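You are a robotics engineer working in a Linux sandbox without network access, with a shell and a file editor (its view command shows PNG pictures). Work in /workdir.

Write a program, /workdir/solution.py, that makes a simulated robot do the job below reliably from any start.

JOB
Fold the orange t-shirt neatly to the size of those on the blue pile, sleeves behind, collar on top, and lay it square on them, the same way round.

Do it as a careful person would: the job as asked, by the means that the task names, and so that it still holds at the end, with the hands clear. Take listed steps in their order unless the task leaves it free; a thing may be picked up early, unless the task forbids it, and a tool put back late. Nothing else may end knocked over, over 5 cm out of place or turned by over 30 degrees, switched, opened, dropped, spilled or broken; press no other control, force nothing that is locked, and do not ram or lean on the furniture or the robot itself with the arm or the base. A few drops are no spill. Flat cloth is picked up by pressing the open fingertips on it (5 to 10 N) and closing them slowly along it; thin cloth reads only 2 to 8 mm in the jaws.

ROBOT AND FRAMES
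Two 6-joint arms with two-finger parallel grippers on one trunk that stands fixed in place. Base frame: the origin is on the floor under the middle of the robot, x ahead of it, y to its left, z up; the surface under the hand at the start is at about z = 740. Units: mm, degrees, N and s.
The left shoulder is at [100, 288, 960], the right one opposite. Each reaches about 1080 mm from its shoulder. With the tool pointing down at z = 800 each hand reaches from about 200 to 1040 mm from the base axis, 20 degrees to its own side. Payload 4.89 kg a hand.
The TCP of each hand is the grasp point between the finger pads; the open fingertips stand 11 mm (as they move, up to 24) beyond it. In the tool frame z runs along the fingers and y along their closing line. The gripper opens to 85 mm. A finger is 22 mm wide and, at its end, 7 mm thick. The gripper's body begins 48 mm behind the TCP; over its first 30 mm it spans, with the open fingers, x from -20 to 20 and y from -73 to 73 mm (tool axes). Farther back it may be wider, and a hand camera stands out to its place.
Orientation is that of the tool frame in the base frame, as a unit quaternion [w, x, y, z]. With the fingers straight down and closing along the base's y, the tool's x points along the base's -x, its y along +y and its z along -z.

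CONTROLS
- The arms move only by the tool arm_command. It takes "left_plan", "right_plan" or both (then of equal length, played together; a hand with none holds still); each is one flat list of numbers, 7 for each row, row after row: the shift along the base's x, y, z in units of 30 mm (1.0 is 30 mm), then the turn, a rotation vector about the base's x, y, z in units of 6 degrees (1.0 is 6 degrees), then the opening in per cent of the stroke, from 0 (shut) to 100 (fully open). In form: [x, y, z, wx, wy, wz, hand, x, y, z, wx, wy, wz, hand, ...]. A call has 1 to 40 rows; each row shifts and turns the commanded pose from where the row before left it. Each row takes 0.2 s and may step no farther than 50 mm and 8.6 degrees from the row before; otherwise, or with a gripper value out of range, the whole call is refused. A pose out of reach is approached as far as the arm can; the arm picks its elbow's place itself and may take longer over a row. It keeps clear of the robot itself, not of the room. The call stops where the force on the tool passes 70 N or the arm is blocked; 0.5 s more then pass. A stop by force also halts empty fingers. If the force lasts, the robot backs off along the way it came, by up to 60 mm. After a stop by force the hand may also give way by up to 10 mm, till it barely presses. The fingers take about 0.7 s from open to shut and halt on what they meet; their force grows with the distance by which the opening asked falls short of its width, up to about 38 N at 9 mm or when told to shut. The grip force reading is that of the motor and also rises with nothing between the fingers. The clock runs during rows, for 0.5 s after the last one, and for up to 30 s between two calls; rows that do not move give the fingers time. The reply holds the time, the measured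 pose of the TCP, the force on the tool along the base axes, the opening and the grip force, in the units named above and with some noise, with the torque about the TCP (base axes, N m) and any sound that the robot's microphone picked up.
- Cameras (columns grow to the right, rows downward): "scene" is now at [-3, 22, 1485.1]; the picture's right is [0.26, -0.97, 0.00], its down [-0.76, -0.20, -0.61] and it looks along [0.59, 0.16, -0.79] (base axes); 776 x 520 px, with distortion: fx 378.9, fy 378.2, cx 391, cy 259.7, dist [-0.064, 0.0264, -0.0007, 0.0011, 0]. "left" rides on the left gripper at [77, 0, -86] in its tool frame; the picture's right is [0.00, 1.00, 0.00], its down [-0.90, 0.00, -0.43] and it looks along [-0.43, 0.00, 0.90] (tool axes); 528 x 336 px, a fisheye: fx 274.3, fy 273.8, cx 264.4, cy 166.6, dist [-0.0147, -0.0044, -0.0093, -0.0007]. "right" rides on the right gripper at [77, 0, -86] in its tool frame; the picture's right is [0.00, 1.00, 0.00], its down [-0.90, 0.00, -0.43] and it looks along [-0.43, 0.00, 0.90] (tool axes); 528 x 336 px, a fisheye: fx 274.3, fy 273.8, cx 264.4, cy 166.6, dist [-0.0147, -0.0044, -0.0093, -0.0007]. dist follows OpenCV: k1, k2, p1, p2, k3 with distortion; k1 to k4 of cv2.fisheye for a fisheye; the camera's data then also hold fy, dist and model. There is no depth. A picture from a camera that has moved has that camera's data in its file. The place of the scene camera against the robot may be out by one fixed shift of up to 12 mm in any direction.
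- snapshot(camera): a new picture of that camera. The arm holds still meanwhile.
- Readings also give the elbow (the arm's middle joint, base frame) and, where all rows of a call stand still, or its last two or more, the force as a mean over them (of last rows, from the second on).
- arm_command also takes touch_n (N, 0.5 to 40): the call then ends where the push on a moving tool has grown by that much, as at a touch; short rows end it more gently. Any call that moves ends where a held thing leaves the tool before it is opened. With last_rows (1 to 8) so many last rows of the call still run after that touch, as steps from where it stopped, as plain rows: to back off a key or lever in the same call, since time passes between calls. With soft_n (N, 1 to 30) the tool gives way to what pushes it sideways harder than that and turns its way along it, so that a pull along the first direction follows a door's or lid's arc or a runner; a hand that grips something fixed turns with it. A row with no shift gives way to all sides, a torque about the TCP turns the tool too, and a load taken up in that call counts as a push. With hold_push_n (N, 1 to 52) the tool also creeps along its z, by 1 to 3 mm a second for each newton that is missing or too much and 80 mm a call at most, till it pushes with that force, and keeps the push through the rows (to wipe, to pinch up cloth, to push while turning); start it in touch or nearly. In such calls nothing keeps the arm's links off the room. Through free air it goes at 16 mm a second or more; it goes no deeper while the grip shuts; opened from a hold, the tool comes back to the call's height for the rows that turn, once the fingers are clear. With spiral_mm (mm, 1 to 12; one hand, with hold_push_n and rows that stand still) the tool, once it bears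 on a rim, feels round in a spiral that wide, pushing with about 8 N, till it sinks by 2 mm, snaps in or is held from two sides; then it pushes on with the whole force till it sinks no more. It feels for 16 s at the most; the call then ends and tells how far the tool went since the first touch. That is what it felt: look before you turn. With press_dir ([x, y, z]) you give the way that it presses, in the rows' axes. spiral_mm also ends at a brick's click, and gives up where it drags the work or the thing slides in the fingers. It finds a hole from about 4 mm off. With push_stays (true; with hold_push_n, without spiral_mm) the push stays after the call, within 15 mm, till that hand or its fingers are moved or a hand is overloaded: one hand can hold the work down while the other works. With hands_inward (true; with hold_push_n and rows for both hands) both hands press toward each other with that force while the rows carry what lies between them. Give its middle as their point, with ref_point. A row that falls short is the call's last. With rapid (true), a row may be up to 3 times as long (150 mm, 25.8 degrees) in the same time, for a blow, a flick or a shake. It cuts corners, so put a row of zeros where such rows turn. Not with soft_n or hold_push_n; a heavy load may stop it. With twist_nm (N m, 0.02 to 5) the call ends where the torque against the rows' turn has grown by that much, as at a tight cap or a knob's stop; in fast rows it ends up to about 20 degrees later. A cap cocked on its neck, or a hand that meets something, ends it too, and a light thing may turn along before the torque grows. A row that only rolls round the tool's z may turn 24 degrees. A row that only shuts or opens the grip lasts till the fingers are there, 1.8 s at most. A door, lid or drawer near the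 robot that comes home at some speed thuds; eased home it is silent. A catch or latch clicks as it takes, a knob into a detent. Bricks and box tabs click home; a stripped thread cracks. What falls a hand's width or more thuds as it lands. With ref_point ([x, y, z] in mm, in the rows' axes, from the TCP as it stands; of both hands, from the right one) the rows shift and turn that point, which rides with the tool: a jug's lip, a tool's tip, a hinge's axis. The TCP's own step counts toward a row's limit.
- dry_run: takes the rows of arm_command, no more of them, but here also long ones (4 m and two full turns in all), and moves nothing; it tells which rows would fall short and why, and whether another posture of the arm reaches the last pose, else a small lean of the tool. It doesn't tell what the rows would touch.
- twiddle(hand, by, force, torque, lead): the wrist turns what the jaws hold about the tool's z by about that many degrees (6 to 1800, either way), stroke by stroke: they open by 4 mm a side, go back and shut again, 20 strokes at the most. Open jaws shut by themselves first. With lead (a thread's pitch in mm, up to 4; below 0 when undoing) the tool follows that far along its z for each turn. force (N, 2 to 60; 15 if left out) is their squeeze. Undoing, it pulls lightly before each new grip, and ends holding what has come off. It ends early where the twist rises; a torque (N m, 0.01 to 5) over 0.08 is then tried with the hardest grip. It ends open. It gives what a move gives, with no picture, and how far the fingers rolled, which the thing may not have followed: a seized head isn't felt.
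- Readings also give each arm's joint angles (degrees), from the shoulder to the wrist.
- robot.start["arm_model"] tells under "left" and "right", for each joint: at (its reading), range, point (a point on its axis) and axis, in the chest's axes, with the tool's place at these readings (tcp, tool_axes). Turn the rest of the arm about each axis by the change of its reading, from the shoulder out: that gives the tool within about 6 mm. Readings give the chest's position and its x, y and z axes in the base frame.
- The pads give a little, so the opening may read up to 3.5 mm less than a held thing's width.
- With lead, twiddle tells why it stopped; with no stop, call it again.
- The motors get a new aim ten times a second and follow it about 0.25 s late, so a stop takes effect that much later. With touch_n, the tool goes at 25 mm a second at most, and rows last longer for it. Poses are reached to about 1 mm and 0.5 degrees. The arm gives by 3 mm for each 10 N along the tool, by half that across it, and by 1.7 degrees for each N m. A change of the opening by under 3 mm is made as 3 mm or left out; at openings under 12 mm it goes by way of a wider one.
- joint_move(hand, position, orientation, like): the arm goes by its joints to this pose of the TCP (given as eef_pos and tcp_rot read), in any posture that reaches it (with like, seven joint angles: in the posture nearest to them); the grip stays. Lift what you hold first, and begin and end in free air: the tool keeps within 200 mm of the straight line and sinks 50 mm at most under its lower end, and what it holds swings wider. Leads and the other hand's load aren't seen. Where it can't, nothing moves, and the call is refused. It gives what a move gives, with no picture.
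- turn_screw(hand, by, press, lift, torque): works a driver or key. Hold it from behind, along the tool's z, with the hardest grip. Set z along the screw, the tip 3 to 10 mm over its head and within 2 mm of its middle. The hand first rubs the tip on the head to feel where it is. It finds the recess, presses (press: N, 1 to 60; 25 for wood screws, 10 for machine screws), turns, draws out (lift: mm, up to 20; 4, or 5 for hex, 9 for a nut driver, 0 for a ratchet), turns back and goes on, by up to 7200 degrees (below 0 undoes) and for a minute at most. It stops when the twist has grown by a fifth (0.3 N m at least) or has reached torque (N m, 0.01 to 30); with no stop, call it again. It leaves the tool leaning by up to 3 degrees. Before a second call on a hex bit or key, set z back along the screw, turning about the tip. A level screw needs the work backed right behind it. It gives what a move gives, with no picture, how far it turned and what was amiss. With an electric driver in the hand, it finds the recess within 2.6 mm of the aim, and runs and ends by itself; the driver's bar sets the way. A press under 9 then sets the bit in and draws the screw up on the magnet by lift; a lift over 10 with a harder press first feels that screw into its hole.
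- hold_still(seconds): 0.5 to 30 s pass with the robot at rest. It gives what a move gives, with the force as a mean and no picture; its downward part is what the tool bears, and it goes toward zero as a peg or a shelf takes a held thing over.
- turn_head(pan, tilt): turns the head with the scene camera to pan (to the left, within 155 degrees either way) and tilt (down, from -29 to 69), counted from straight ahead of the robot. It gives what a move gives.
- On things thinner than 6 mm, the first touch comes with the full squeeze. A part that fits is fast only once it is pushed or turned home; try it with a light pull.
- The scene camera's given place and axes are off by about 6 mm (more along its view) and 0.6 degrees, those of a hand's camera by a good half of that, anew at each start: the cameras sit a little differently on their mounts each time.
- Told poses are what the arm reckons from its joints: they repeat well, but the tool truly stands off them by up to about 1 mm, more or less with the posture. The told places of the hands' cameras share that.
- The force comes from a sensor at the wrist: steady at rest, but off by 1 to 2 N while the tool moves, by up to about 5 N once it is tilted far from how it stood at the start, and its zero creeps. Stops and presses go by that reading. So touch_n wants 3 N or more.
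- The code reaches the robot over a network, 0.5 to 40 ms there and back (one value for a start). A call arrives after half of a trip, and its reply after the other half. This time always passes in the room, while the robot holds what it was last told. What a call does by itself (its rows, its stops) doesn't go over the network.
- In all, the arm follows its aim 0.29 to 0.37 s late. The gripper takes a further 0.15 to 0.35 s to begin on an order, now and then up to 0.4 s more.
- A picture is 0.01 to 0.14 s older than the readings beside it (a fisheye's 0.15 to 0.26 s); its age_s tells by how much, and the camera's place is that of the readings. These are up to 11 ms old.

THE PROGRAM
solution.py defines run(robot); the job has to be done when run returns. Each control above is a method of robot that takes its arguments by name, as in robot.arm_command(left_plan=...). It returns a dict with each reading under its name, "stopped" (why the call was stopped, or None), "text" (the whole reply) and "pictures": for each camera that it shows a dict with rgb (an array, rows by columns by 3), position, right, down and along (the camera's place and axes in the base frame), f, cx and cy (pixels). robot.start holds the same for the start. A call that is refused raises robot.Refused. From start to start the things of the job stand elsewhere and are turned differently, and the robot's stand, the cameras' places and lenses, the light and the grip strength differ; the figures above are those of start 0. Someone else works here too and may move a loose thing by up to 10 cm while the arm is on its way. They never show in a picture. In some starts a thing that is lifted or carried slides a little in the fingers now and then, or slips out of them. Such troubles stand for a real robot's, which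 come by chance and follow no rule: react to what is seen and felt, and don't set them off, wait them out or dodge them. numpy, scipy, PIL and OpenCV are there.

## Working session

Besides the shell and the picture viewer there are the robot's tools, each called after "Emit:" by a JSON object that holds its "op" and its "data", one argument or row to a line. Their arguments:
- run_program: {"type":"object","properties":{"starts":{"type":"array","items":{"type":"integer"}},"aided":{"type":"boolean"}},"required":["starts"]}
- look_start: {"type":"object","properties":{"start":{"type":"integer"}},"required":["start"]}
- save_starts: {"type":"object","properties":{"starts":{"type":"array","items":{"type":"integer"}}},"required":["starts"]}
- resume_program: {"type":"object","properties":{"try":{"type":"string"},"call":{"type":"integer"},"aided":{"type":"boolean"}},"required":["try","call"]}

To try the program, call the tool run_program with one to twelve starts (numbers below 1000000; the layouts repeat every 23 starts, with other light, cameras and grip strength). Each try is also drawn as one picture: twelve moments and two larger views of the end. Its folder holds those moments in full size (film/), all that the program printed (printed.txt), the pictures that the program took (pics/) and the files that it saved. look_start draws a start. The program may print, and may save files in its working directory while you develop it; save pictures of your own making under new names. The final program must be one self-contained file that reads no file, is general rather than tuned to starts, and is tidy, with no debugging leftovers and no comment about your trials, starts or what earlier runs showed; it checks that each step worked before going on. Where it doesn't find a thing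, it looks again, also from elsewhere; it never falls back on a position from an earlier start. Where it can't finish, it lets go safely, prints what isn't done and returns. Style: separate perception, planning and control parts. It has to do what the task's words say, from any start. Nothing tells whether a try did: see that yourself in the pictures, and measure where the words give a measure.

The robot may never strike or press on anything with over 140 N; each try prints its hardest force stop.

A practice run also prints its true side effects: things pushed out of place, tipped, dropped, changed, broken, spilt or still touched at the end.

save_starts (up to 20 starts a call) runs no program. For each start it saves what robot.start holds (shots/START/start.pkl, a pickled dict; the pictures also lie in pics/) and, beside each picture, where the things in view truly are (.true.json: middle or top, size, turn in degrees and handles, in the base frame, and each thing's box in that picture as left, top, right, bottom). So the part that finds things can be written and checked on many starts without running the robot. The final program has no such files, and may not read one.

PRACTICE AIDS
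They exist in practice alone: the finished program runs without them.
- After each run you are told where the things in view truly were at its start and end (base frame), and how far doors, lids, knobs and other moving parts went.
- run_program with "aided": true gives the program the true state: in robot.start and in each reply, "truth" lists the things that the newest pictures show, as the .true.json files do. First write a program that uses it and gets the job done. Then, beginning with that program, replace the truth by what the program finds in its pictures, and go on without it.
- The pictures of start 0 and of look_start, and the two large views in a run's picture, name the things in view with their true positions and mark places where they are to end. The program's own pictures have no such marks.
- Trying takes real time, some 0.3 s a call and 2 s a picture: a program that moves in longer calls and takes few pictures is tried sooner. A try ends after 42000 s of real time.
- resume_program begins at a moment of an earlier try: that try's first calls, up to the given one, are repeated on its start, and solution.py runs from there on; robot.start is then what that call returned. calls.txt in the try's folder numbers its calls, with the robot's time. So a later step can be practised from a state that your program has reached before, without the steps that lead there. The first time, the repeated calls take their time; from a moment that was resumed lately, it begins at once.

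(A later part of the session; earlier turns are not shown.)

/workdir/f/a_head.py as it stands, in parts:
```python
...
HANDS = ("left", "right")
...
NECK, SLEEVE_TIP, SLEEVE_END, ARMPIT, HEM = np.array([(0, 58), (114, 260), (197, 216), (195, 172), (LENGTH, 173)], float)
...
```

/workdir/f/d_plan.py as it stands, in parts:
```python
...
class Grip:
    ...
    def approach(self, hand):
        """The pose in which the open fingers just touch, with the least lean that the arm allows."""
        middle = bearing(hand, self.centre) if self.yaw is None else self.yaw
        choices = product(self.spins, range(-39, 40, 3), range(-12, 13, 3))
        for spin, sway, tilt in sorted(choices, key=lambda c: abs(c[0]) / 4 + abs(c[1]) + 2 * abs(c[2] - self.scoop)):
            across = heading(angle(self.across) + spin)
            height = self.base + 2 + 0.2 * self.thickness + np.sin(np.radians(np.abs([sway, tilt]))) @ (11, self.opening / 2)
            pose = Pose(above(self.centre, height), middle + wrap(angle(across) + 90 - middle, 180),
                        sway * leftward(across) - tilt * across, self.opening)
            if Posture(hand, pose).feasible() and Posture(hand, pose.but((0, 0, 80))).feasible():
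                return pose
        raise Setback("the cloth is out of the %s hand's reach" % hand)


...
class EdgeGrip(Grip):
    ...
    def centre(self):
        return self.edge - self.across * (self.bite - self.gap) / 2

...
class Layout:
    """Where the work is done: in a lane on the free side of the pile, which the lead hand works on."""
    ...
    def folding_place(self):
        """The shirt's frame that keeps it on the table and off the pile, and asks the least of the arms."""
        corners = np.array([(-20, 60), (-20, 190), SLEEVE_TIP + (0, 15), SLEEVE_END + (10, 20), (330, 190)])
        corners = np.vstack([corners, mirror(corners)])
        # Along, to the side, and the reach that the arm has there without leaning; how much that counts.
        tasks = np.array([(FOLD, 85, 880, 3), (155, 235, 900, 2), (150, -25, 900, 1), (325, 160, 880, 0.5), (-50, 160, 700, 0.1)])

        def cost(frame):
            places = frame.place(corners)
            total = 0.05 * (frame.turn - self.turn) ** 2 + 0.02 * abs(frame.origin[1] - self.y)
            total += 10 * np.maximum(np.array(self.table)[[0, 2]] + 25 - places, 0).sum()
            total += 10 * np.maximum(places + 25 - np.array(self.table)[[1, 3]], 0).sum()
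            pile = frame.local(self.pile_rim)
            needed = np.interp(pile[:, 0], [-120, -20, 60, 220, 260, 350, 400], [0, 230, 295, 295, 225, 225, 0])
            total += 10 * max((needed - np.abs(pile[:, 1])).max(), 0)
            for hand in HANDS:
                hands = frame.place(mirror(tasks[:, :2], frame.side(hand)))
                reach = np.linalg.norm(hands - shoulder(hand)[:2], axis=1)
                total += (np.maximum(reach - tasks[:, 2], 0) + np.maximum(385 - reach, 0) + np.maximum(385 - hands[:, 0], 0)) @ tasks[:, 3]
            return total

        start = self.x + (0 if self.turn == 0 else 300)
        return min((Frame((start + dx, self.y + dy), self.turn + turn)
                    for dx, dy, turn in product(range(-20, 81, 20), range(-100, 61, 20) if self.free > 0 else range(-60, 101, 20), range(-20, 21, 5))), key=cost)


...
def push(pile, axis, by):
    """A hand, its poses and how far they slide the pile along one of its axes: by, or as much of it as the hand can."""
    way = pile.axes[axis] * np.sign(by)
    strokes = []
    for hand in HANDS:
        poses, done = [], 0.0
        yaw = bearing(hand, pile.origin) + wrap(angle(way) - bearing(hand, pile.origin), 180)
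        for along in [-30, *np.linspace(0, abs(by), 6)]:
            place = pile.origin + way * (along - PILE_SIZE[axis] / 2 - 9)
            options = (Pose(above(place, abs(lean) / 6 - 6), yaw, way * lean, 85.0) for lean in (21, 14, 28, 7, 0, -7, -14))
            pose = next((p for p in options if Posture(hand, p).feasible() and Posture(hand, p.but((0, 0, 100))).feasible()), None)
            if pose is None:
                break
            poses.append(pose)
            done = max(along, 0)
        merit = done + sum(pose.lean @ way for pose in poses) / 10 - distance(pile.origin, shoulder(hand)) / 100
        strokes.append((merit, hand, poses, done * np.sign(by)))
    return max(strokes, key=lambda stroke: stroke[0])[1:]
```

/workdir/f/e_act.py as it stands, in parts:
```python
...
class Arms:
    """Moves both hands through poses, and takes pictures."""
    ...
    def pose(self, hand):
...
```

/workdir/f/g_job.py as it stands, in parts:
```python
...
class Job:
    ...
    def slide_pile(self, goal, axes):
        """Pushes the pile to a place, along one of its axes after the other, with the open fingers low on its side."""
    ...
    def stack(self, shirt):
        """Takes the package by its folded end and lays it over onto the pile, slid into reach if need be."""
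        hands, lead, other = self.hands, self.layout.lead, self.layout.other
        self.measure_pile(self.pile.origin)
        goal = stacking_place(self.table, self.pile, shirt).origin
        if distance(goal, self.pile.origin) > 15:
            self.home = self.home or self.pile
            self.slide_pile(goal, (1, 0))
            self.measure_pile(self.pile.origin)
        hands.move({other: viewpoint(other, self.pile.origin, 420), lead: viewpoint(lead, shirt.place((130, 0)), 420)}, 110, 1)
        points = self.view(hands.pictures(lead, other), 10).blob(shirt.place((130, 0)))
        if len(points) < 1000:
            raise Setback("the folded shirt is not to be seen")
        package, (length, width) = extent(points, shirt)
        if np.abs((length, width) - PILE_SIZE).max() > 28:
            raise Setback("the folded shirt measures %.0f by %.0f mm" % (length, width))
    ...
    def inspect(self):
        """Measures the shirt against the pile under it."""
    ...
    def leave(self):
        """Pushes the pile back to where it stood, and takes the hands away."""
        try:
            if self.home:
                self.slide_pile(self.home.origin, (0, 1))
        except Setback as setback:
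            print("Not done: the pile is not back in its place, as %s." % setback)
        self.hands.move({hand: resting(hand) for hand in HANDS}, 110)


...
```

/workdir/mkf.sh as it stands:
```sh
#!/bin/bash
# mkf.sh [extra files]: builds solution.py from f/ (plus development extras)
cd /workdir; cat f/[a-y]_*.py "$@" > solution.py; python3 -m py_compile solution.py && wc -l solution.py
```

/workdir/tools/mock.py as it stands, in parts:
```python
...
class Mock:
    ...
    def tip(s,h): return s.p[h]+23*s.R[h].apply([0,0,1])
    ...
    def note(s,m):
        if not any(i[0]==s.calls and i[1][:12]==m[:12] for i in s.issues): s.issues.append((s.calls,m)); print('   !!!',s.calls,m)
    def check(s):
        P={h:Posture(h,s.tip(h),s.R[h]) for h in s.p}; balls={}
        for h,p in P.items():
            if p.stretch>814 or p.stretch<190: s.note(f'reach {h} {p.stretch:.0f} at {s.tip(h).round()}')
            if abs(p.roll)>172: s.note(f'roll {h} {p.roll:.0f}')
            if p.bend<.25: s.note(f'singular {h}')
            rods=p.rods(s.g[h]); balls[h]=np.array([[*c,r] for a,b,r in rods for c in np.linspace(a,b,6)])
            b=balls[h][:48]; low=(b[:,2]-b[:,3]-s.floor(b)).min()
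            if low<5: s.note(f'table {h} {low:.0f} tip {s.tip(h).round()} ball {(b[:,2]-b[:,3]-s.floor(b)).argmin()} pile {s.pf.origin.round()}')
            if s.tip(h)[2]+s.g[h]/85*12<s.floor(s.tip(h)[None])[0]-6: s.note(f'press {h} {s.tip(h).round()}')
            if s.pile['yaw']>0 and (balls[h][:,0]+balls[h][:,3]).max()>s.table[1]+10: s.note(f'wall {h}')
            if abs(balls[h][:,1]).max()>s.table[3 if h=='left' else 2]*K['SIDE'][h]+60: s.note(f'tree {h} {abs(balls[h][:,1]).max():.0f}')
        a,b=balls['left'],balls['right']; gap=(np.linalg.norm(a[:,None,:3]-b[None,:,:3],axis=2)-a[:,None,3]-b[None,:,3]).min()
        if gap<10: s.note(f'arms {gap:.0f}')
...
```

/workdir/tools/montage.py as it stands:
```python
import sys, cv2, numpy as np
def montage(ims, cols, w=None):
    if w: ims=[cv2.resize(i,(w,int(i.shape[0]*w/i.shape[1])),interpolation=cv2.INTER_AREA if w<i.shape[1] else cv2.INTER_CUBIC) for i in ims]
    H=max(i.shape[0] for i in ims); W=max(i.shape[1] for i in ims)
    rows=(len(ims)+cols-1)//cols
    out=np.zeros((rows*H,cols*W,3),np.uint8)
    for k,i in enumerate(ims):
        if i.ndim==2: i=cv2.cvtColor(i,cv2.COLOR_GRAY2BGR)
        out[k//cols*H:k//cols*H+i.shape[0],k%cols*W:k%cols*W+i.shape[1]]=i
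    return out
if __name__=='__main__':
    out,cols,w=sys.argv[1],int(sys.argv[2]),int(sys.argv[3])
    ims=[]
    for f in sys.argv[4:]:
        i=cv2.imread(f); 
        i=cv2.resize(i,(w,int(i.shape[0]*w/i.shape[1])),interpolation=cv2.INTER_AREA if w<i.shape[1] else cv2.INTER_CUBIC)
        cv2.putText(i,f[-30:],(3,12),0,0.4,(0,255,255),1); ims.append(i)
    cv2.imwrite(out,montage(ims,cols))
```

View /workdir/view/a.png

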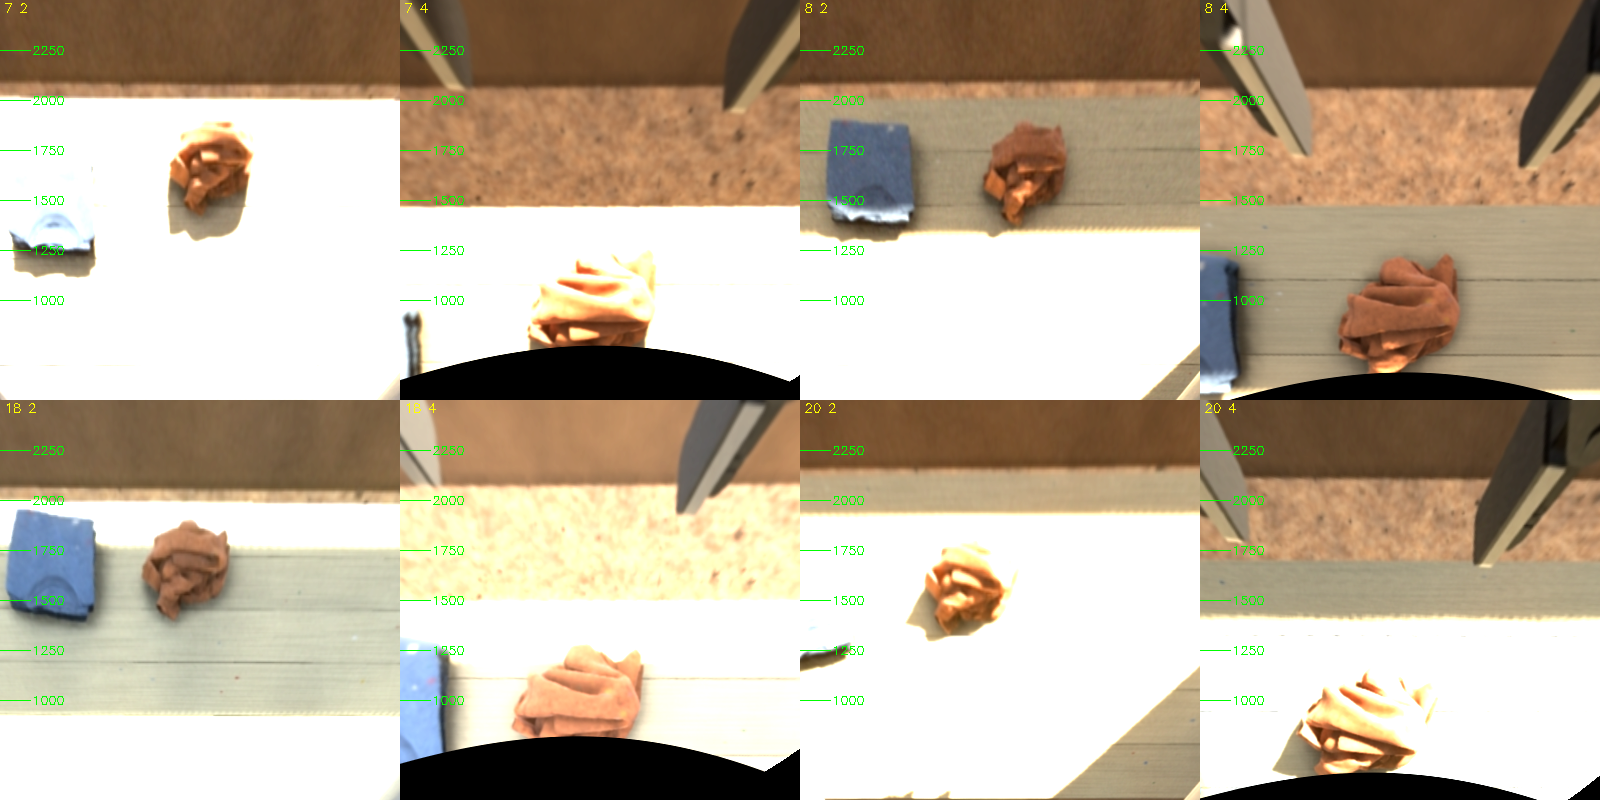

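```bash
cd /workdir; python3 - <<'E'
s=open('f/d_plan.py').read()
s=s.replace("key=lambda c: abs(c[0]) / 4 + abs(c[1]) + 2 * abs(c[2] - self.scoop)","key=lambda c: (c[0] / 4) ** 2 + c[1] ** 2 + 3 * (c[2] - self.scoop) ** 2")
s=s.replace("(21, 14, 28, 7, 0, -7, -14))","(21, 14, 28, 7, 0, -7, -14, -21))")
open('f/d_plan.py','w').write(s)
s=open('f/g_job.py').read()
s=s.replace("self.slide_pile(goal, (1, 0))","self.slide_pile(goal, (0, 1))").replace("self.slide_pile(self.home.origin, (0, 1))","self.slide_pile(self.home.origin, (1, 0))")
open('f/g_job.py','w').write(s)
s=open('tools/mock.py').read()
s='\n'.join(l for l in s.split('\n') if "s.note(f'wall" not in l)
open('tools/mock.py','w').write(s)
E
./mkf.sh; export OMP_NUM_THREADS=1; echo 4 19 22 20 | tr ' ' '\n' | EASY=1 xargs -P2 -I{} sh -c 'python3 tools/mock.py {} 2>&1 | tail -8'; head -c 1500 runs/012_start5/calls.txt; echo; ls runs/012_start5/pics | head; cat runs/012_start5/pics/*_left.json | head -c 900; cat tools/geo.py
```

```text
1144 solution.py
   !!! 81 table right 2 tip [950.  51. 753.] ball 47 pile [ 836. -138.]
   !!! 82 table right -0 tip [950.  51. 751.] ball 47 pile [ 836. -138.]
The shirt measures 244 by 215 mm and lies within 0 mm of the pile's edges.
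END 19 t125 awake78 pics29 along -97.0 90.0 across -111.0 143.0 neck [ 49. -69.] issues 2 pile moved [-0.  2.]
The shirt measures 244 by 215 mm and lies within 0 mm of the pile's edges.
END 4 t134 awake80 pics29 along -98.0 101.0 across -141.0 101.0 neck [-77. -85.] issues 0 pile moved [-1. -2.]
The shirt measures 244 by 215 mm and lies within 0 mm of the pile's edges.
END 22 t117 awake72 pics29 along -114.0 115.0 across -102.0 102.0 neck [-74. -67.] issues 0 pile moved [ 1. -1.]
The shirt measures 244 by 215 mm and lies within 0 mm of the pile's edges.
END 20 t123 awake77 pics29 along -66.0 98.0 across -139.0 136.0 neck [  43. -100.] issues 0 pile moved [-2. -1.]
1 1.1 s turn_head
2 3.0 s arm_command
3 3.0 s snapshot
4 3.1 s snapshot
5 3.1 s snapshot
6 4.8 s arm_command
7 7.1 s arm_command
8 7.1 s snapshot
9 8.5 s arm_command
10 10.4 s arm_command
11 10.4 s snapshot
12 13.2 s arm_command
13 19.7 s arm_command
14 19.8 s snapshot
15 21.8 s arm_command
16 21.8 s snapshot
17 23.3 s arm_command
18 25.0 s arm_command
19 25.0 s snapshot
20 27.5 s arm_command
21 28.4 s arm_command
22 29.4 s arm_command
23 29.4 s snapshot
24 33.0 s arm_command
25 35.1 s arm_command
26 37.1 s arm_command
27 37.1 s snapshot
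28 37.2 s snapshot
29 39.4 s arm_command
30 39.5 s snapshot
31 40.8 s arm_command
32 42.6 s arm_command
33 42.7 s snapshot
34 44.8 s arm_command
35 45.8 s arm_command
36 45.8 s snapshot
37 49.6 s arm_command
38 51.9 s arm_command
39 53.9 s arm_command
40 53.9 s snapshot
41 54.0 s snapshot
42 54.0 s snapshot
43 56.0 s arm_command
44 56.1 s snapshot
45 56.1 s snapshot
46 57.5 s arm_command
47 59.1 s arm_command
48 59.2 s snapshot
49 59.2 s snapshot
50 61.8 s arm_command
51 62.7 s arm_command
52 63.6 s arm_command
53 64.6 s arm_command
54 64.6 s snapshot
55 67.8 s arm_command
56 67.8 s snapshot
57 67.9 s snapshot
58 67.9 s snapshot
59 70.1 s arm_command
60 70.1 s snapshot
61 70.2 s snapshot
62 70.3 s snapshot
63 72.0 s arm_command
64 74.2 s arm_command
65 76.3 s arm_command
66 76.4 s snapshot
67 76.4 s snapshot
68 78.1 s arm_command
69 78.2 s snapshot
70 78.2 s snapshot
71 79.6 s arm_command
72 81.2 s arm_command
73 83.7 s arm_command
74 83.8 s 
080_left.json
080_left.png
081_right.json
081_right.png
083_left.json
083_left.png
084_right.json
084_right.png
089_left.json
089_left.png
{"position": [475.4, 294.0, 1194.3], "right": [0.0009, 1.0, -0.0005], "down": [0.9773, -0.0008, 0.2118], "along": [0.2118, -0.0008, -0.9773], "f": 274.3, "cx": 264.4, "cy": 166.6, "fy": 273.8, "dist": [-0.0147, -0.0044, -0.0093, -0.0007], "model": "fisheye", "age_s": 0.254}{"position": [439.4, 429.1, 934.1], "right": [0.4409, 0.8976, -0.0005], "down": [0.8082, -0.3966, 0.4354], "along": [0.3906, -0.1924, -0.9002], "f": 274.3, "cx": 264.4, "cy": 166.6, "fy": 273.8, "dist": [-0.0147, -0.0044, -0.0093, -0.0007], "model": "fisheye", "age_s": 0.25}{"position": [442.6, 111.3, 862.7], "right": [-0.499, 0.8666, -0.0021], "down": [0.7817, 0.451, 0.4309], "along": [0.3744, 0.2134, -0.9024], "f": 274.3, "cx":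 264.4, "cy": 166.6, "fy": 273.8, "dist": [-0.0147, -0.0044, -0.0093, -0.0007], "model": "fisheye", "age_s": 0.228}{"position": [465.9, 301.4, 1143.6], "right": [0.0008, 1.0, -0.0027], "down": import numpy as np, cv2, json
def load(path):
    c=json.load(open(path.replace('.png','.json')))
    for k in ('position','right','down','along','dist'): c[k]=np.array(c[k],float)
    c['rgb']=cv2.imread(path)[:,:,::-1].copy()
    return c
def project(c,P):
    P=np.asarray(P,float); d=P-c['position']
    x=d@c['right']; y=d@c['down']; z=d@c['along']
    k=c['dist']
    if c['model']=='fisheye':
        r=np.hypot(x,y); th=np.arctan2(r,z); t2=th*th
        td=th*(1+t2*(k[0]+t2*(k[1]+t2*(k[2]+t2*k[3]))))
        s=td/np.maximum(r,1e-9); u=x*s; v=y*s; ok=th<1.25
    else:
        zz=np.maximum(z,1e-6); a=x/zz; b=y/zz; r2=a*a+b*b
        g=1+r2*(k[0]+r2*(k[1]+r2*k[4]))
        u=a*g+2*k[2]*a*b+k[3]*(r2+2*a*a); v=b*g+k[2]*(r2+2*b*b)+2*k[3]*a*b; ok=(z>0)&(r2<3)
    uv=np.stack([u*c['f']+c['cx'],v*c['fy']+c['cy']],-1)
    uv[~ok]=-1000
    return uv
def ortho(c,x0,x1,y0,y1,z,res=2.):
    xs=np.arange(x1,x0,-res); ys=np.arange(y1,y0,-res)
    X,Y=np.meshgrid(xs,ys,indexing='ij')
    uv=project(c,np.stack([X,Y,np.full_like(X,z)],-1)).astype(np.float32)
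    return cv2.remap(c['rgb'],uv[...,0],uv[...,1],cv2.INTER_CUBIC)
```

```bash
cd /workdir; python3 - <<'E'
s=open('f/d_plan.py').read()
s=s.replace("np.array([(-20, 60), (-20, 190), SLEEVE_TIP","np.array([(-5, 60), (-5, 180), SLEEVE_TIP").replace("[0, 230, 295, 295, 225, 225, 0]","[0, 230, 285, 285, 220, 220, 0]")
open('f/d_plan.py','w').write(s)
E
cat > f/z_debug.py <<'E'


# ---- development only
import pickle, time, inspect
ATTEMPTS = 3
T0 = time.time(); DBG = open('debug.txt', 'w')
def dbg(*a): print(*a, file=DBG, flush=True)
def fmt(x):
    if isinstance(x, Frame): return 'F(%.0f,%.0f,%.1f)' % (*x.origin, x.turn)
    if isinstance(x, np.ndarray): return str(x.round(1).tolist()).replace(' ', '') if x.size < 6 else 'pts%d@%s' % (len(x), fmt(x.mean(0)))
    if isinstance(x, (tuple, list)): return '(' + ','.join(map(fmt, x)) + ')'
    if isinstance(x, dict): return '{' + ','.join(k[0] + ':' + fmt(v) for k, v in x.items()) + '}'
    return '%.3g' % x if isinstance(x, float) else str(x)
def spy(name):
    f = globals()[name]
    def g(*a):
        r = f(*a); dbg('     ', name, fmt(r)); return r
    globals()[name] = g
for _n in 'find_table find_pile measure_pile find_sleeves find_skirt find_shoulders find_halved extent stacking_place seam_depth'.split(): spy(_n)
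_track = track_pile
def track_pile(p, pile):
    r = _track(p, pile)
    if r is not pile: dbg('      PILE MOVED', fmt(pile), fmt(r)); print('PILE MOVED', fmt(pile), fmt(r))
    return r
def spy_aim(C):
    f = C.aim
    def aim(s, v):
        c = s.centre.copy(); f(s, v); dbg('      aim', fmt(c), fmt(s.centre - c))
    C.aim = aim
spy_aim(TipGrip); spy_aim(EdgeGrip)
_fp = Layout.folding_place
def _fp2(s): r = _fp(s); dbg('      folding_place', fmt(r)); return r
Layout.folding_place = _fp2
class Proxy:
    def __init__(s, robot): s.r, s.start, s.Refused, s.log, s.n, s.last = robot, robot.start, robot.Refused, [], 0, None
    def truth(s, r):
        T = r.get('truth'); T = (T['things'] if isinstance(T, dict) else T) or []
        for t in T:
            if 'orange' in t['name']:
                o = str(np.array(t['own_corners']).astype(int).tolist()).replace(' ', '') + ' neck %s top %s' % (t['neck'], t['top_z'])
                if o != s.last: dbg('      truth', o); s.last = o
    def take(s, r):
        s.n += 1; s.log.append({k: v for k, v in r.items() if k != 'pictures'}); A = Arms.__new__(Arms); A.reading = r
        tag = '/'.join([f.function for f in inspect.stack()[2:6] if f.function not in ('move', 'reach', 'attempt', 'run', '_run', '<dictcomp>')][:2][::-1])
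        def one(h):
            p = A.pose(h); return '| %s y%.0f l%.0f F%s w%s' % (p.tip.round().astype(int).tolist(), p.yaw, np.linalg.norm(p.lean), r[h + '_wrist_force'], r[h + '_gripper_width'])
        dbg('#%d %s t%s W%.0f' % (s.n, tag, r['time_s'], time.time() - T0), (r['stopped'] or '')[:120], *[one(h).replace(', ', ',') for h in HANDS]); return r
    def arm_command(s, **k): return s.take(s.r.arm_command(**k))
    def turn_head(s, **k): return s.take(s.r.turn_head(**k))
    def snapshot(s, camera):
        r = s.r.snapshot(camera=camera); s.n += 1; s.log.append(dict(snap=camera, truth=r.get('truth'))); s.truth(r)
        pickle.dump(s.log, open('log.pkl', 'wb')); return r
_run = run
def run(robot):
    p = Proxy(robot); _print = print
    globals()['print'] = lambda *a: (_print('#%d' % p.n, *a), dbg('>>>', *a))
    _run(p); pickle.dump(p.log, open('log.pkl', 'wb'))
E
./mkf.sh f/z_debug.py; export OMP_NUM_THREADS=1; EASY=1 python3 tools/mock.py 19; cut -c1-190 /tmp/debug.txt | grep -v truth
```

```text
1201 solution.py
END 19 t1 awake0 pics0 along -100.0 48.0 across -544.0 -338.0 neck [  41. -425.] issues 0 pile moved [0. 0.]Traceback (most recent call last):
  File "/workdir/tools/mock.py", line 191, in <module>
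    if __name__=='__main__': run(int(sys.argv[1]),[float(a) for a in sys.argv[2:]])
                             ~~~^^^^^^^^^^^^^^^^^^^^^^^^^^^^^^^^^^^^^^^^^^^^^^^^^^^
  File "/workdir/tools/mock.py", line 186, in run
    try: G['run'](m)
         ~~~~~~~~^^^
  File "<string>", line 1201, in run
  File "<string>", line 1137, in run
  File "<string>", line 897, in attempt
  File "<string>", line 939, in take_corner
  File "<string>", line 918, in survey
  File "<string>", line 780, in turn_head
  File "<string>", line 1193, in turn_head
  File "<string>", line 1191, in take
  File "<string>", line 1151, in dbg
TypeError: run.<locals>.<lambda>() got an unexpected keyword argument 'file'
```

```bash
cd /workdir; sed -i "s/def dbg(\*a): print(\*a, file=DBG, flush=True)/def dbg(*a): DBG.write(' '.join(map(str, a)) + '\\\\n'); DBG.flush()/" f/z_debug.py; ./mkf.sh f/z_debug.py; export OMP_NUM_THREADS=1; EASY=1 python3 tools/mock.py 19; cut -c1-190 /tmp/debug.txt | grep -v truth; wc -l f/*
```

```text
1201 solution.py
#89 The shirt measures 244 by 215 mm and lies within 0 mm of the pile's edges.
END 19 t124 awake78 pics29 along -115.0 100.0 across -152.0 98.0 neck [ -71. -108.] issues 0 pile moved [-0.  2.]
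#1 survey/turn_head t1.0 W0  | [496,262,1038] y-0 l0 F[0.0,0.0,0.0] w85.0 | [613,-118,999] y-0 l0 F[0.0,0.0,0.0] w85.0
#2 survey/look t2.3 W0  | [656,330,1156] y-0 l13 F[0.0,0.0,0.0] w85.0 | [656,-330,1156] y-0 l13 F[0.0,0.0,0.0] w85.0
      find_table (648,1.42e+03,-638,748)
      find_pile [831.3,-266.9]
#6 measure_pile/look t3.4 W0  | [656,330,1156] y-0 l13 F[0.0,0.0,0.0] w85.0 | [825,-275,1045] y0 l5 F[0.0,0.0,0.0] w85.0
      seam_depth 0.000418
      seam_depth 0.226
      measure_pile F(835,-278,181.2)
#8 take_corner t4.9 W1  | [816,183,1049] y0 l4 F[0.0,0.0,0.0] w85.0 | [520,-450,1060] y-0 l0 F[0.0,0.0,0.0] w85.0
#10 take_corner/pinch t6.4 W1  | [796,238,822] y-70 l0 F[0.0,0.0,0.0] w40.0 | [520,-450,1060] y-0 l0 F[0.0,0.0,0.0] w85.0
#12 take_corner/pinch t7.9 W1  | [796,238,742] y-70 l0 F[0.0,0.0,5.0] w40.0 | [520,-450,1060] y-0 l0 F[0.0,0.0,0.0] w85.0
#13 take_corner/pinch t10.0 W1  | [796,238,741] y-70 l0 F[0.0,0.0,6.5] w4.4 | [520,-450,1060] y-0 l0 F[0.0,0.0,0.0] w85.0
#14 take_opposite_corner/lay_rope t12.9 W1  | [788,-83,1340] y-90 l48 F[0.0,0.0,0.0] w4.4 | [520,-450,1060] y0 l0 F[0.0,0.0,0.0] w85.0
#15 take_opposite_corner/lay_rope t18.4 W1  | [788,447,760] y-90 l0 F[0.0,0.0,0.0] w4.4 | [765,-56,1078] y-0 l6 F[0.0,0.0,0.0] w85.0
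#17 take_opposite_corner/pinch t20.1 W2  | [788,447,760] y-90 l0 F[0.0,0.0,0.0] w4.4 | [788,-77,822] y94 l0 F[0.0,0.0,0.0] w40.0
#19 take_opposite_corner/pinch t21.6 W2  | [788,447,760] y-90 l0 F[0.0,0.0,0.0] w4.4 | [788,-77,742] y94 l0 F[0.0,0.0,4.9] w40.0
#20 take_opposite_corner/pinch t23.7 W2  | [788,447,760] y-90 l0 F[0.0,0.0,0.0] w4.4 | [788,-77,741] y94 l0 F[0.0,0.0,6.5] w4.4
#21 lay/hang t25.8 W2  | [1048,367,1110] y-90 l42 F[0.0,0.0,0.0] w4.4 | [1047,-133,1110] y90 l54 F[0.0,0.0,0.0] w4.4
#22 lay/hang t26.5 W2  | [1047,379,1110] y-90 l42 F[0.0,0.0,0.0] w4.4 | [1048,-146,1110] y90 l51 F[0.0,0.0,0.0] w4.4
#23 lay/hang t27.2 W2  | [1047,392,1110] y-90 l42 F[-0.0,-6.9,0.0] w4.4 | [1047,-158,1110] y90 l51 F[0.0,6.9,-0.0] w4.4
#24 take_sleeves/lay t30.5 W2  | [678,386,754] y-90 l0 F[-0.0,-2.8,0.0] w4.4 | [678,-152,754] y90 l0 F[0.0,2.8,-0.0] w4.4
#25 take_sleeves/release t32.5 W2  | [678,386,754] y-90 l0 F[0.0,0.0,0.0] w4.4 | [669,-161,864] y90 l0 F[0.0,0.0,0.0] w24.0
#26 take_sleeves/look t34.2 W2  | [678,386,754] y-90 l0 F[0.0,0.0,0.0] w4.4 | [760,-29,1162] y-0 l13 F[0.0,0.0,0.0] w85.0
      find_skirt (F(528,30,383.3),0.47)
      find_sleeves {l:([677.5,385.9],[0.0,1.0]),r:([677.5,-152.4],[-0.0,-1.0])}
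#28 take_sleeves/pinch t35.9 W3  | [678,386,754] y-90 l0 F[0.0,0.0,0.0] w4.4 | [678,-135,822] y90 l0 F[0.0,0.0,0.0] w40.0
#30 take_sleeves/pinch t37.4 W3  | [678,386,754] y-90 l0 F[0.0,0.0,0.0] w4.4 | [678,-135,742] y90 l0 F[0.0,0.0,5.1] w40.0
#31 take_sleeves/pinch t39.5 W3  | [678,386,754] y-90 l0 F[0.0,0.0,0.0] w4.4 | [678,-135,741] y90 l0 F[0.0,0.0,6.5] w4.4
#32 lay/hang t41.4 W3  | [618,337,1150] y-90 l0 F[0.0,0.0,0.0] w4.4 | [618,-103,1150] y90 l0 F[0.0,0.0,0.0] w4.4
#33 lay/hang t42.1 W3  | [618,349,1150] y-90 l0 F[0.0,0.0,0.0] w4.4 | [618,-116,1150] y90 l0 F[0.0,0.0,0.0] w4.4
#34 lay/hang t42.8 W3  | [618,362,1150] y-90 l0 F[0.0,0.0,0.0] w4.4 | [618,-128,1150] y90 l0 F[0.0,0.0,0.0] w4.4
#35 lay/hang t43.5 W3  | [618,374,1150] y-90 l0 F[0.0,0.0,0.0] w4.4 | [618,-141,1150] y90 l0 F[0.0,0.0,0.0] w4.4
#36 lay/hang t44.2 W3  | [618,387,1150] y-90 l0 F[-0.0,-3.4,0.0] w4.4 | [618,-153,1150] y90 l0 F[0.0,3.4,-0.0] w4.4
#37 take_hem/lay t47.7 W3  | [1027,386,754] y-90 l18 F[-0.0,-3.0,0.0] w4.4 | [1028,-153,754] y90 l27 F[0.0,3.0,-0.0] w4.4
#38 take_hem/release t49.7 W3  | [1036,395,864] y-90 l21 F[0.0,0.0,0.0] w24.0 | [1036,-161,864] y90 l30 F[0.0,0.0,0.0] w24.0
#39 take_hem/look t51.6 W4  | [787,265,1125] y0 l5 F[0.0,0.0,0.0] w85.0 | [751,-68,1132] y-0 l7 F[0.0,0.0,0.0] w85.0
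      find_skirt (F(1211,171,178.7),0.319)
#42 take_hem/pinch t52.9 W4  | [688,281,822] y0 l0 F[0.0,0.0,0.0] w30.999999999999996 | [688,-48,822] y0 l0 F[0.0,0.0,0.0] w30.999999999999996
#45 take_hem/pinch t54.4 W4  | [688,281,742] y0 l0 F[0.0,0.0,5.0] w30.999999999999996 | [688,-48,742] y0 l0 F[0.0,0.0,5.0] w30.999999999999996
#46 take_hem/pinch t56.5 W4  | [688,281,741] y0 l0 F[0.0,-34.0,6.5] w4.4 | [688,-48,741] y0 l0 F[-0.0,34.0,6.5] w4.4
      folding_place F(678,117,0.0)
#47 fold_in_half/hang t58.6 W4  | [628,272,1250] y0 l0 F[0.0,-27.7,0.0] w4.4 | [628,-39,1250] y-0 l3 F[-0.0,27.7,-0.0] w4.4
#48 fold_in_half t61.5 W4  | [1002,260,940] y0 l21 F[0.0,-19.0,-0.0] w4.4 | [1003,-26,940] y0 l39 F[-0.0,19.0,0.0] w4.4
#49 fold_in_half t63.8 W4  | [803,260,855] y0 l16 F[-0.0,-19.0,0.0] w4.4 | [802,-26,855] y0 l10 F[0.0,19.0,-0.0] w4.4
      find_shoulders (F(670,174,1.6),0.278)
#52 fold_in_half t65.1 W5  | [714,260,754] y0 l0 F[0.0,-18.9,-0.0] w4.4 | [714,-26,754] y-0 l0 F[-0.0,18.9,0.0] w4.4
#53 fold_in_half/release t67.1 W5  | [708,270,864] y0 l0 F[0.0,0.0,0.0] w24.0 | [708,-37,864] y-0 l0 F[0.0,0.0,0.0] w24.0
#54 fold_in_half/look t68.4 W5  | [801,259,1072] y-0 l8 F[0.0,0.0,0.0] w85.0 | [765,-56,1080] y-0 l7 F[0.0,0.0,0.0] w85.0
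      find_halved (F(645,127,-0.3),0.202)
#57 fold_sides/pinch t69.7 W5  | [833,345,822] y-28 l0 F[0.0,0.0,0.0] w30.999999999999996 | [833,-111,822] y28 l0 F[0.0,0.0,0.0] w30.999999999999996
#60 fold_sides/pinch t71.2 W5  | [833,345,742] y-28 l0 F[0.0,0.0,5.1] w30.999999999999996 | [833,-111,742] y28 l0 F[0.0,0.0,4.9] w30.999999999999996
#61 fold_sides/pinch t73.3 W5  | [833,345,741] y-28 l0 F[-0.0,-17.7,6.5] w4.4 | [833,-111,741] y28 l0 F[0.0,17.7,6.5] w4.4
#62 fold_sides t75.4 W5  | [826,91,756] y28 l0 F[0.0,0.0,0.0] w4.4 | [833,-111,741] y28 l0 F[0.0,0.0,6.5] w4.4
#63 fold_sides/release t77.6 W5  | [850,45,866] y28 l0 F[0.0,0.0,0.0] w24.0 | [833,-111,741] y28 l0 F[0.0,0.0,6.5] w4.4
#64 fold_sides t78.9 W5  | [812,417,1040] y-0 l9 F[0.0,0.0,0.0] w85.0 | [833,-111,741] y28 l0 F[0.0,0.0,6.5] w4.4
#65 fold_sides t81.2 W6  | [812,417,1040] y-0 l9 F[0.0,0.0,0.0] w85.0 | [826,142,762] y-28 l12 F[0.0,0.0,0.0] w4.4
#66 fold_sides/release t83.4 W6  | [812,417,1040] y-0 l9 F[0.0,0.0,0.0] w85.0 | [850,188,872] y-28 l27 F[0.0,0.0,0.0] w24.0
#67 measure_pile/look t85.1 W6  | [812,417,1040] y-0 l9 F[0.0,0.0,0.0] w85.0 | [829,-286,1045] y0 l5 F[0.0,0.0,0.0] w85.0
      measure_pile F(836,-278,181.2)
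      stacking_place F(833,-138,181.2)
#69 stack/slide_pile t87.4 W6  | [520,450,1060] y0 l0 F[0.0,0.0,0.0] w85.0 | [839,-424,898] y-89 l21 F[0.0,0.0,0.0] w85.0
#70 stack/slide_pile t89.3 W6  | [520,450,1060] y0 l0 F[0.0,0.0,0.0] w85.0 | [839,-424,738] y-89 l21 F[0.0,0.0,16.2] w85.0
#71 stack/slide_pile t92.2 W6  | [520,450,1060] y0 l0 F[0.0,0.0,0.0] w85.0 | [835,-254,738] y-89 l21 F[0.0,0.0,16.3] w85.0
#72 stack/slide_pile t93.5 W6  | [520,450,1060] y0 l0 F[0.0,0.0,0.0] w85.0 | [836,-294,898] y-89 l21 F[0.0,0.0,0.0] w85.0
#73 measure_pile/look t95.2 W6  | [520,450,1060] y0 l0 F[0.0,0.0,0.0] w85.0 | [807,-161,1049] y-0 l5 F[0.0,0.0,0.0] w85.0
      measure_pile F(834,-136,181.2)
#75 stack t96.7 W6  | [793,138,1047] y0 l5 F[0.0,0.0,0.0] w85.0 | [808,-159,1049] y-0 l5 F[0.0,0.0,0.0] w85.0
#78 stack/pinch t98.6 W6  | [931,202,826] y-90 l9 F[0.0,0.0,0.0] w36.0 | [931,31,830] y90 l23 F[0.0,0.0,0.0] w36.0
#81 stack/pinch t100.1 W6  | [931,202,746] y-90 l9 F[0.0,0.0,0.0] w36.0 | [931,31,750] y90 l23 F[0.0,0.0,0.0] w36.0
#82 stack/pinch t102.2 W6  | [931,202,744] y-90 l9 F[0.0,0.0,0.0] w4.4 | [931,31,748] y90 l23 F[0.0,0.0,0.0] w4.4
#83 stack t105.7 W7  | [985,-38,1051] y-89 l48 F[0.0,0.0,0.0] w4.4 | [990,-227,1051] y91 l27 F[0.0,0.0,0.0] w4.4
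#86 stack t109.0 W7  | [723,-44,791] y-89 l0 F[0.0,0.0,0.0] w4.4 | [727,-233,791] y91 l0 F[0.0,0.0,0.0] w4.4
#87 stack/release t111.2 W7  | [681,-45,901] y-89 l0 F[0.0,0.0,0.0] w24.0 | [685,-234,901] y91 l0 F[0.0,0.0,0.0] w24.0
#88 inspect t113.9 W7  | [520,450,1060] y0 l0 F[0.0,0.0,0.0] w24.0 | [795,-163,1090] y-0 l5 F[0.0,0.0,0.0] w85.0
>>> The shirt measures 244 by 215 mm and lies within 0 mm of the pile's edges.
#90 leave/slide_pile t116.4 W7  | [830,11,898] y-89 l21 F[0.0,0.0,0.0] w85.0 | [520,-450,1060] y-0 l0 F[0.0,0.0,0.0] w85.0
#91 leave/slide_pile t118.3 W7  | [830,11,738] y-89 l21 F[0.0,0.0,16.3] w85.0 | [520,-450,1060] y-0 l0 F[0.0,0.0,0.0] w85.0
#92 leave/slide_pile t121.2 W8  | [834,-161,739] y-89 l28 F[0.0,0.0,13.4] w85.0 | [520,-450,1060] y-0 l0 F[0.0,0.0,0.0] w85.0
#93 leave/slide_pile t122.5 W8  | [833,-121,899] y-89 l28 F[0.0,0.0,0.0] w85.0 | [520,-450,1060] y-0 l0 F[0.0,0.0,0.0] w85.0
#94 leave t124.4 W8  | [520,450,1060] y-0 l0 F[0.0,0.0,0.0] w85.0 | [520,-450,1060] y-0 l0 F[0.0,0.0,0.0] w85.0
  100 f/a_head.py
  196 f/b_see.py
   99 f/c_find.py
  319 f/d_plan.py
  168 f/e_act.py
  262 f/g_job.py
   57 f/z_debug.py
 1201 total
```

Emit:
{"op": "run_program", "data": {
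  "starts": [8,13],
  "aided": true
}}

```text
start 8: the program ran to its end; ended at 229 s after 157 calls; force stops 0; side effects: none; picture: runs/016_start8/film.png
truly, at the start (base frame, mm): orange t-shirt middle [794.0, -61.0, 770.0], its own corners (two of the hem, then the upper outer ends) [[875.0, -66.0, 742.0], [800.0, -31.0, 745.0], [789.0, 25.0, 741.0], [866.0, -138.0, 741.0]], the middle of its top edge [693.0, -57.0, 749.0], 18% lying open; folded t-shirt middle [787.0, 313.0, 771.0], turned 89.0 degrees; folded t-shirt middle [790.0, 322.0, 750.0], turned 87.0 degrees
truly, at the end (base frame, mm): orange t-shirt middle [558.0, -158.0, 755.0], its own corners (two of the hem, then the upper outer ends) [[531.0, -66.0, 744.0], [539.0, 62.0, 742.0], [577.0, 43.0, 760.0], [581.0, -387.0, 778.0]], the middle of its top edge [630.0, -225.0, 742.0], 39% lying open; folded t-shirt middle [787.0, 313.0, 771.0], turned 89.0 degrees; folded t-shirt middle [790.0, 322.0, 750.0], turned 87.0 degrees
#64 Setback: the halved shirt does not lie flat.
#130 Setback: the halved shirt does not lie flat.
#153 Setback: the shirt did not open out.
#156 Not done: the shirt does not lie folded on the pile.

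start 13: the program ran to its end; ended at 139 s after 93 calls; force stops 0; side effects: none; picture: runs/016_start13/film.png
truly, at the start (base frame, mm): orange t-shirt middle [591.0, -59.0, 770.0], its own corners (two of the hem, then the upper outer ends) [[513.0, -41.0, 742.0], [581.0, -88.0, 745.0], [582.0, -145.0, 741.0], [533.0, 28.0, 741.0]], the middle of its top edge [691.0, -80.0, 749.0], 18% lying open; folded t-shirt middle [720.0, -325.0, 771.0], turned -92.0 degrees; folded t-shirt middle [718.0, -336.0, 750.0], turned -94.0 degrees
truly, at the end (base frame, mm): orange t-shirt middle [699.0, -324.0, 793.0], its own corners (two of the hem, then the upper outer ends) [[806.0, -309.0, 783.0], [790.0, -399.0, 783.0], [680.0, -401.0, 782.0], [713.0, -278.0, 787.0]], the middle of its top edge [826.0, -316.0, 791.0], 29% lying open; folded t-shirt middle [708.0, -322.0, 771.0], turned -92.0 degrees; folded t-shirt middle [706.0, -329.0, 750.0], turned -94.0 degrees
#88 The shirt measures 229 by 233 mm and lies within 14 mm of the pile's edges.
```

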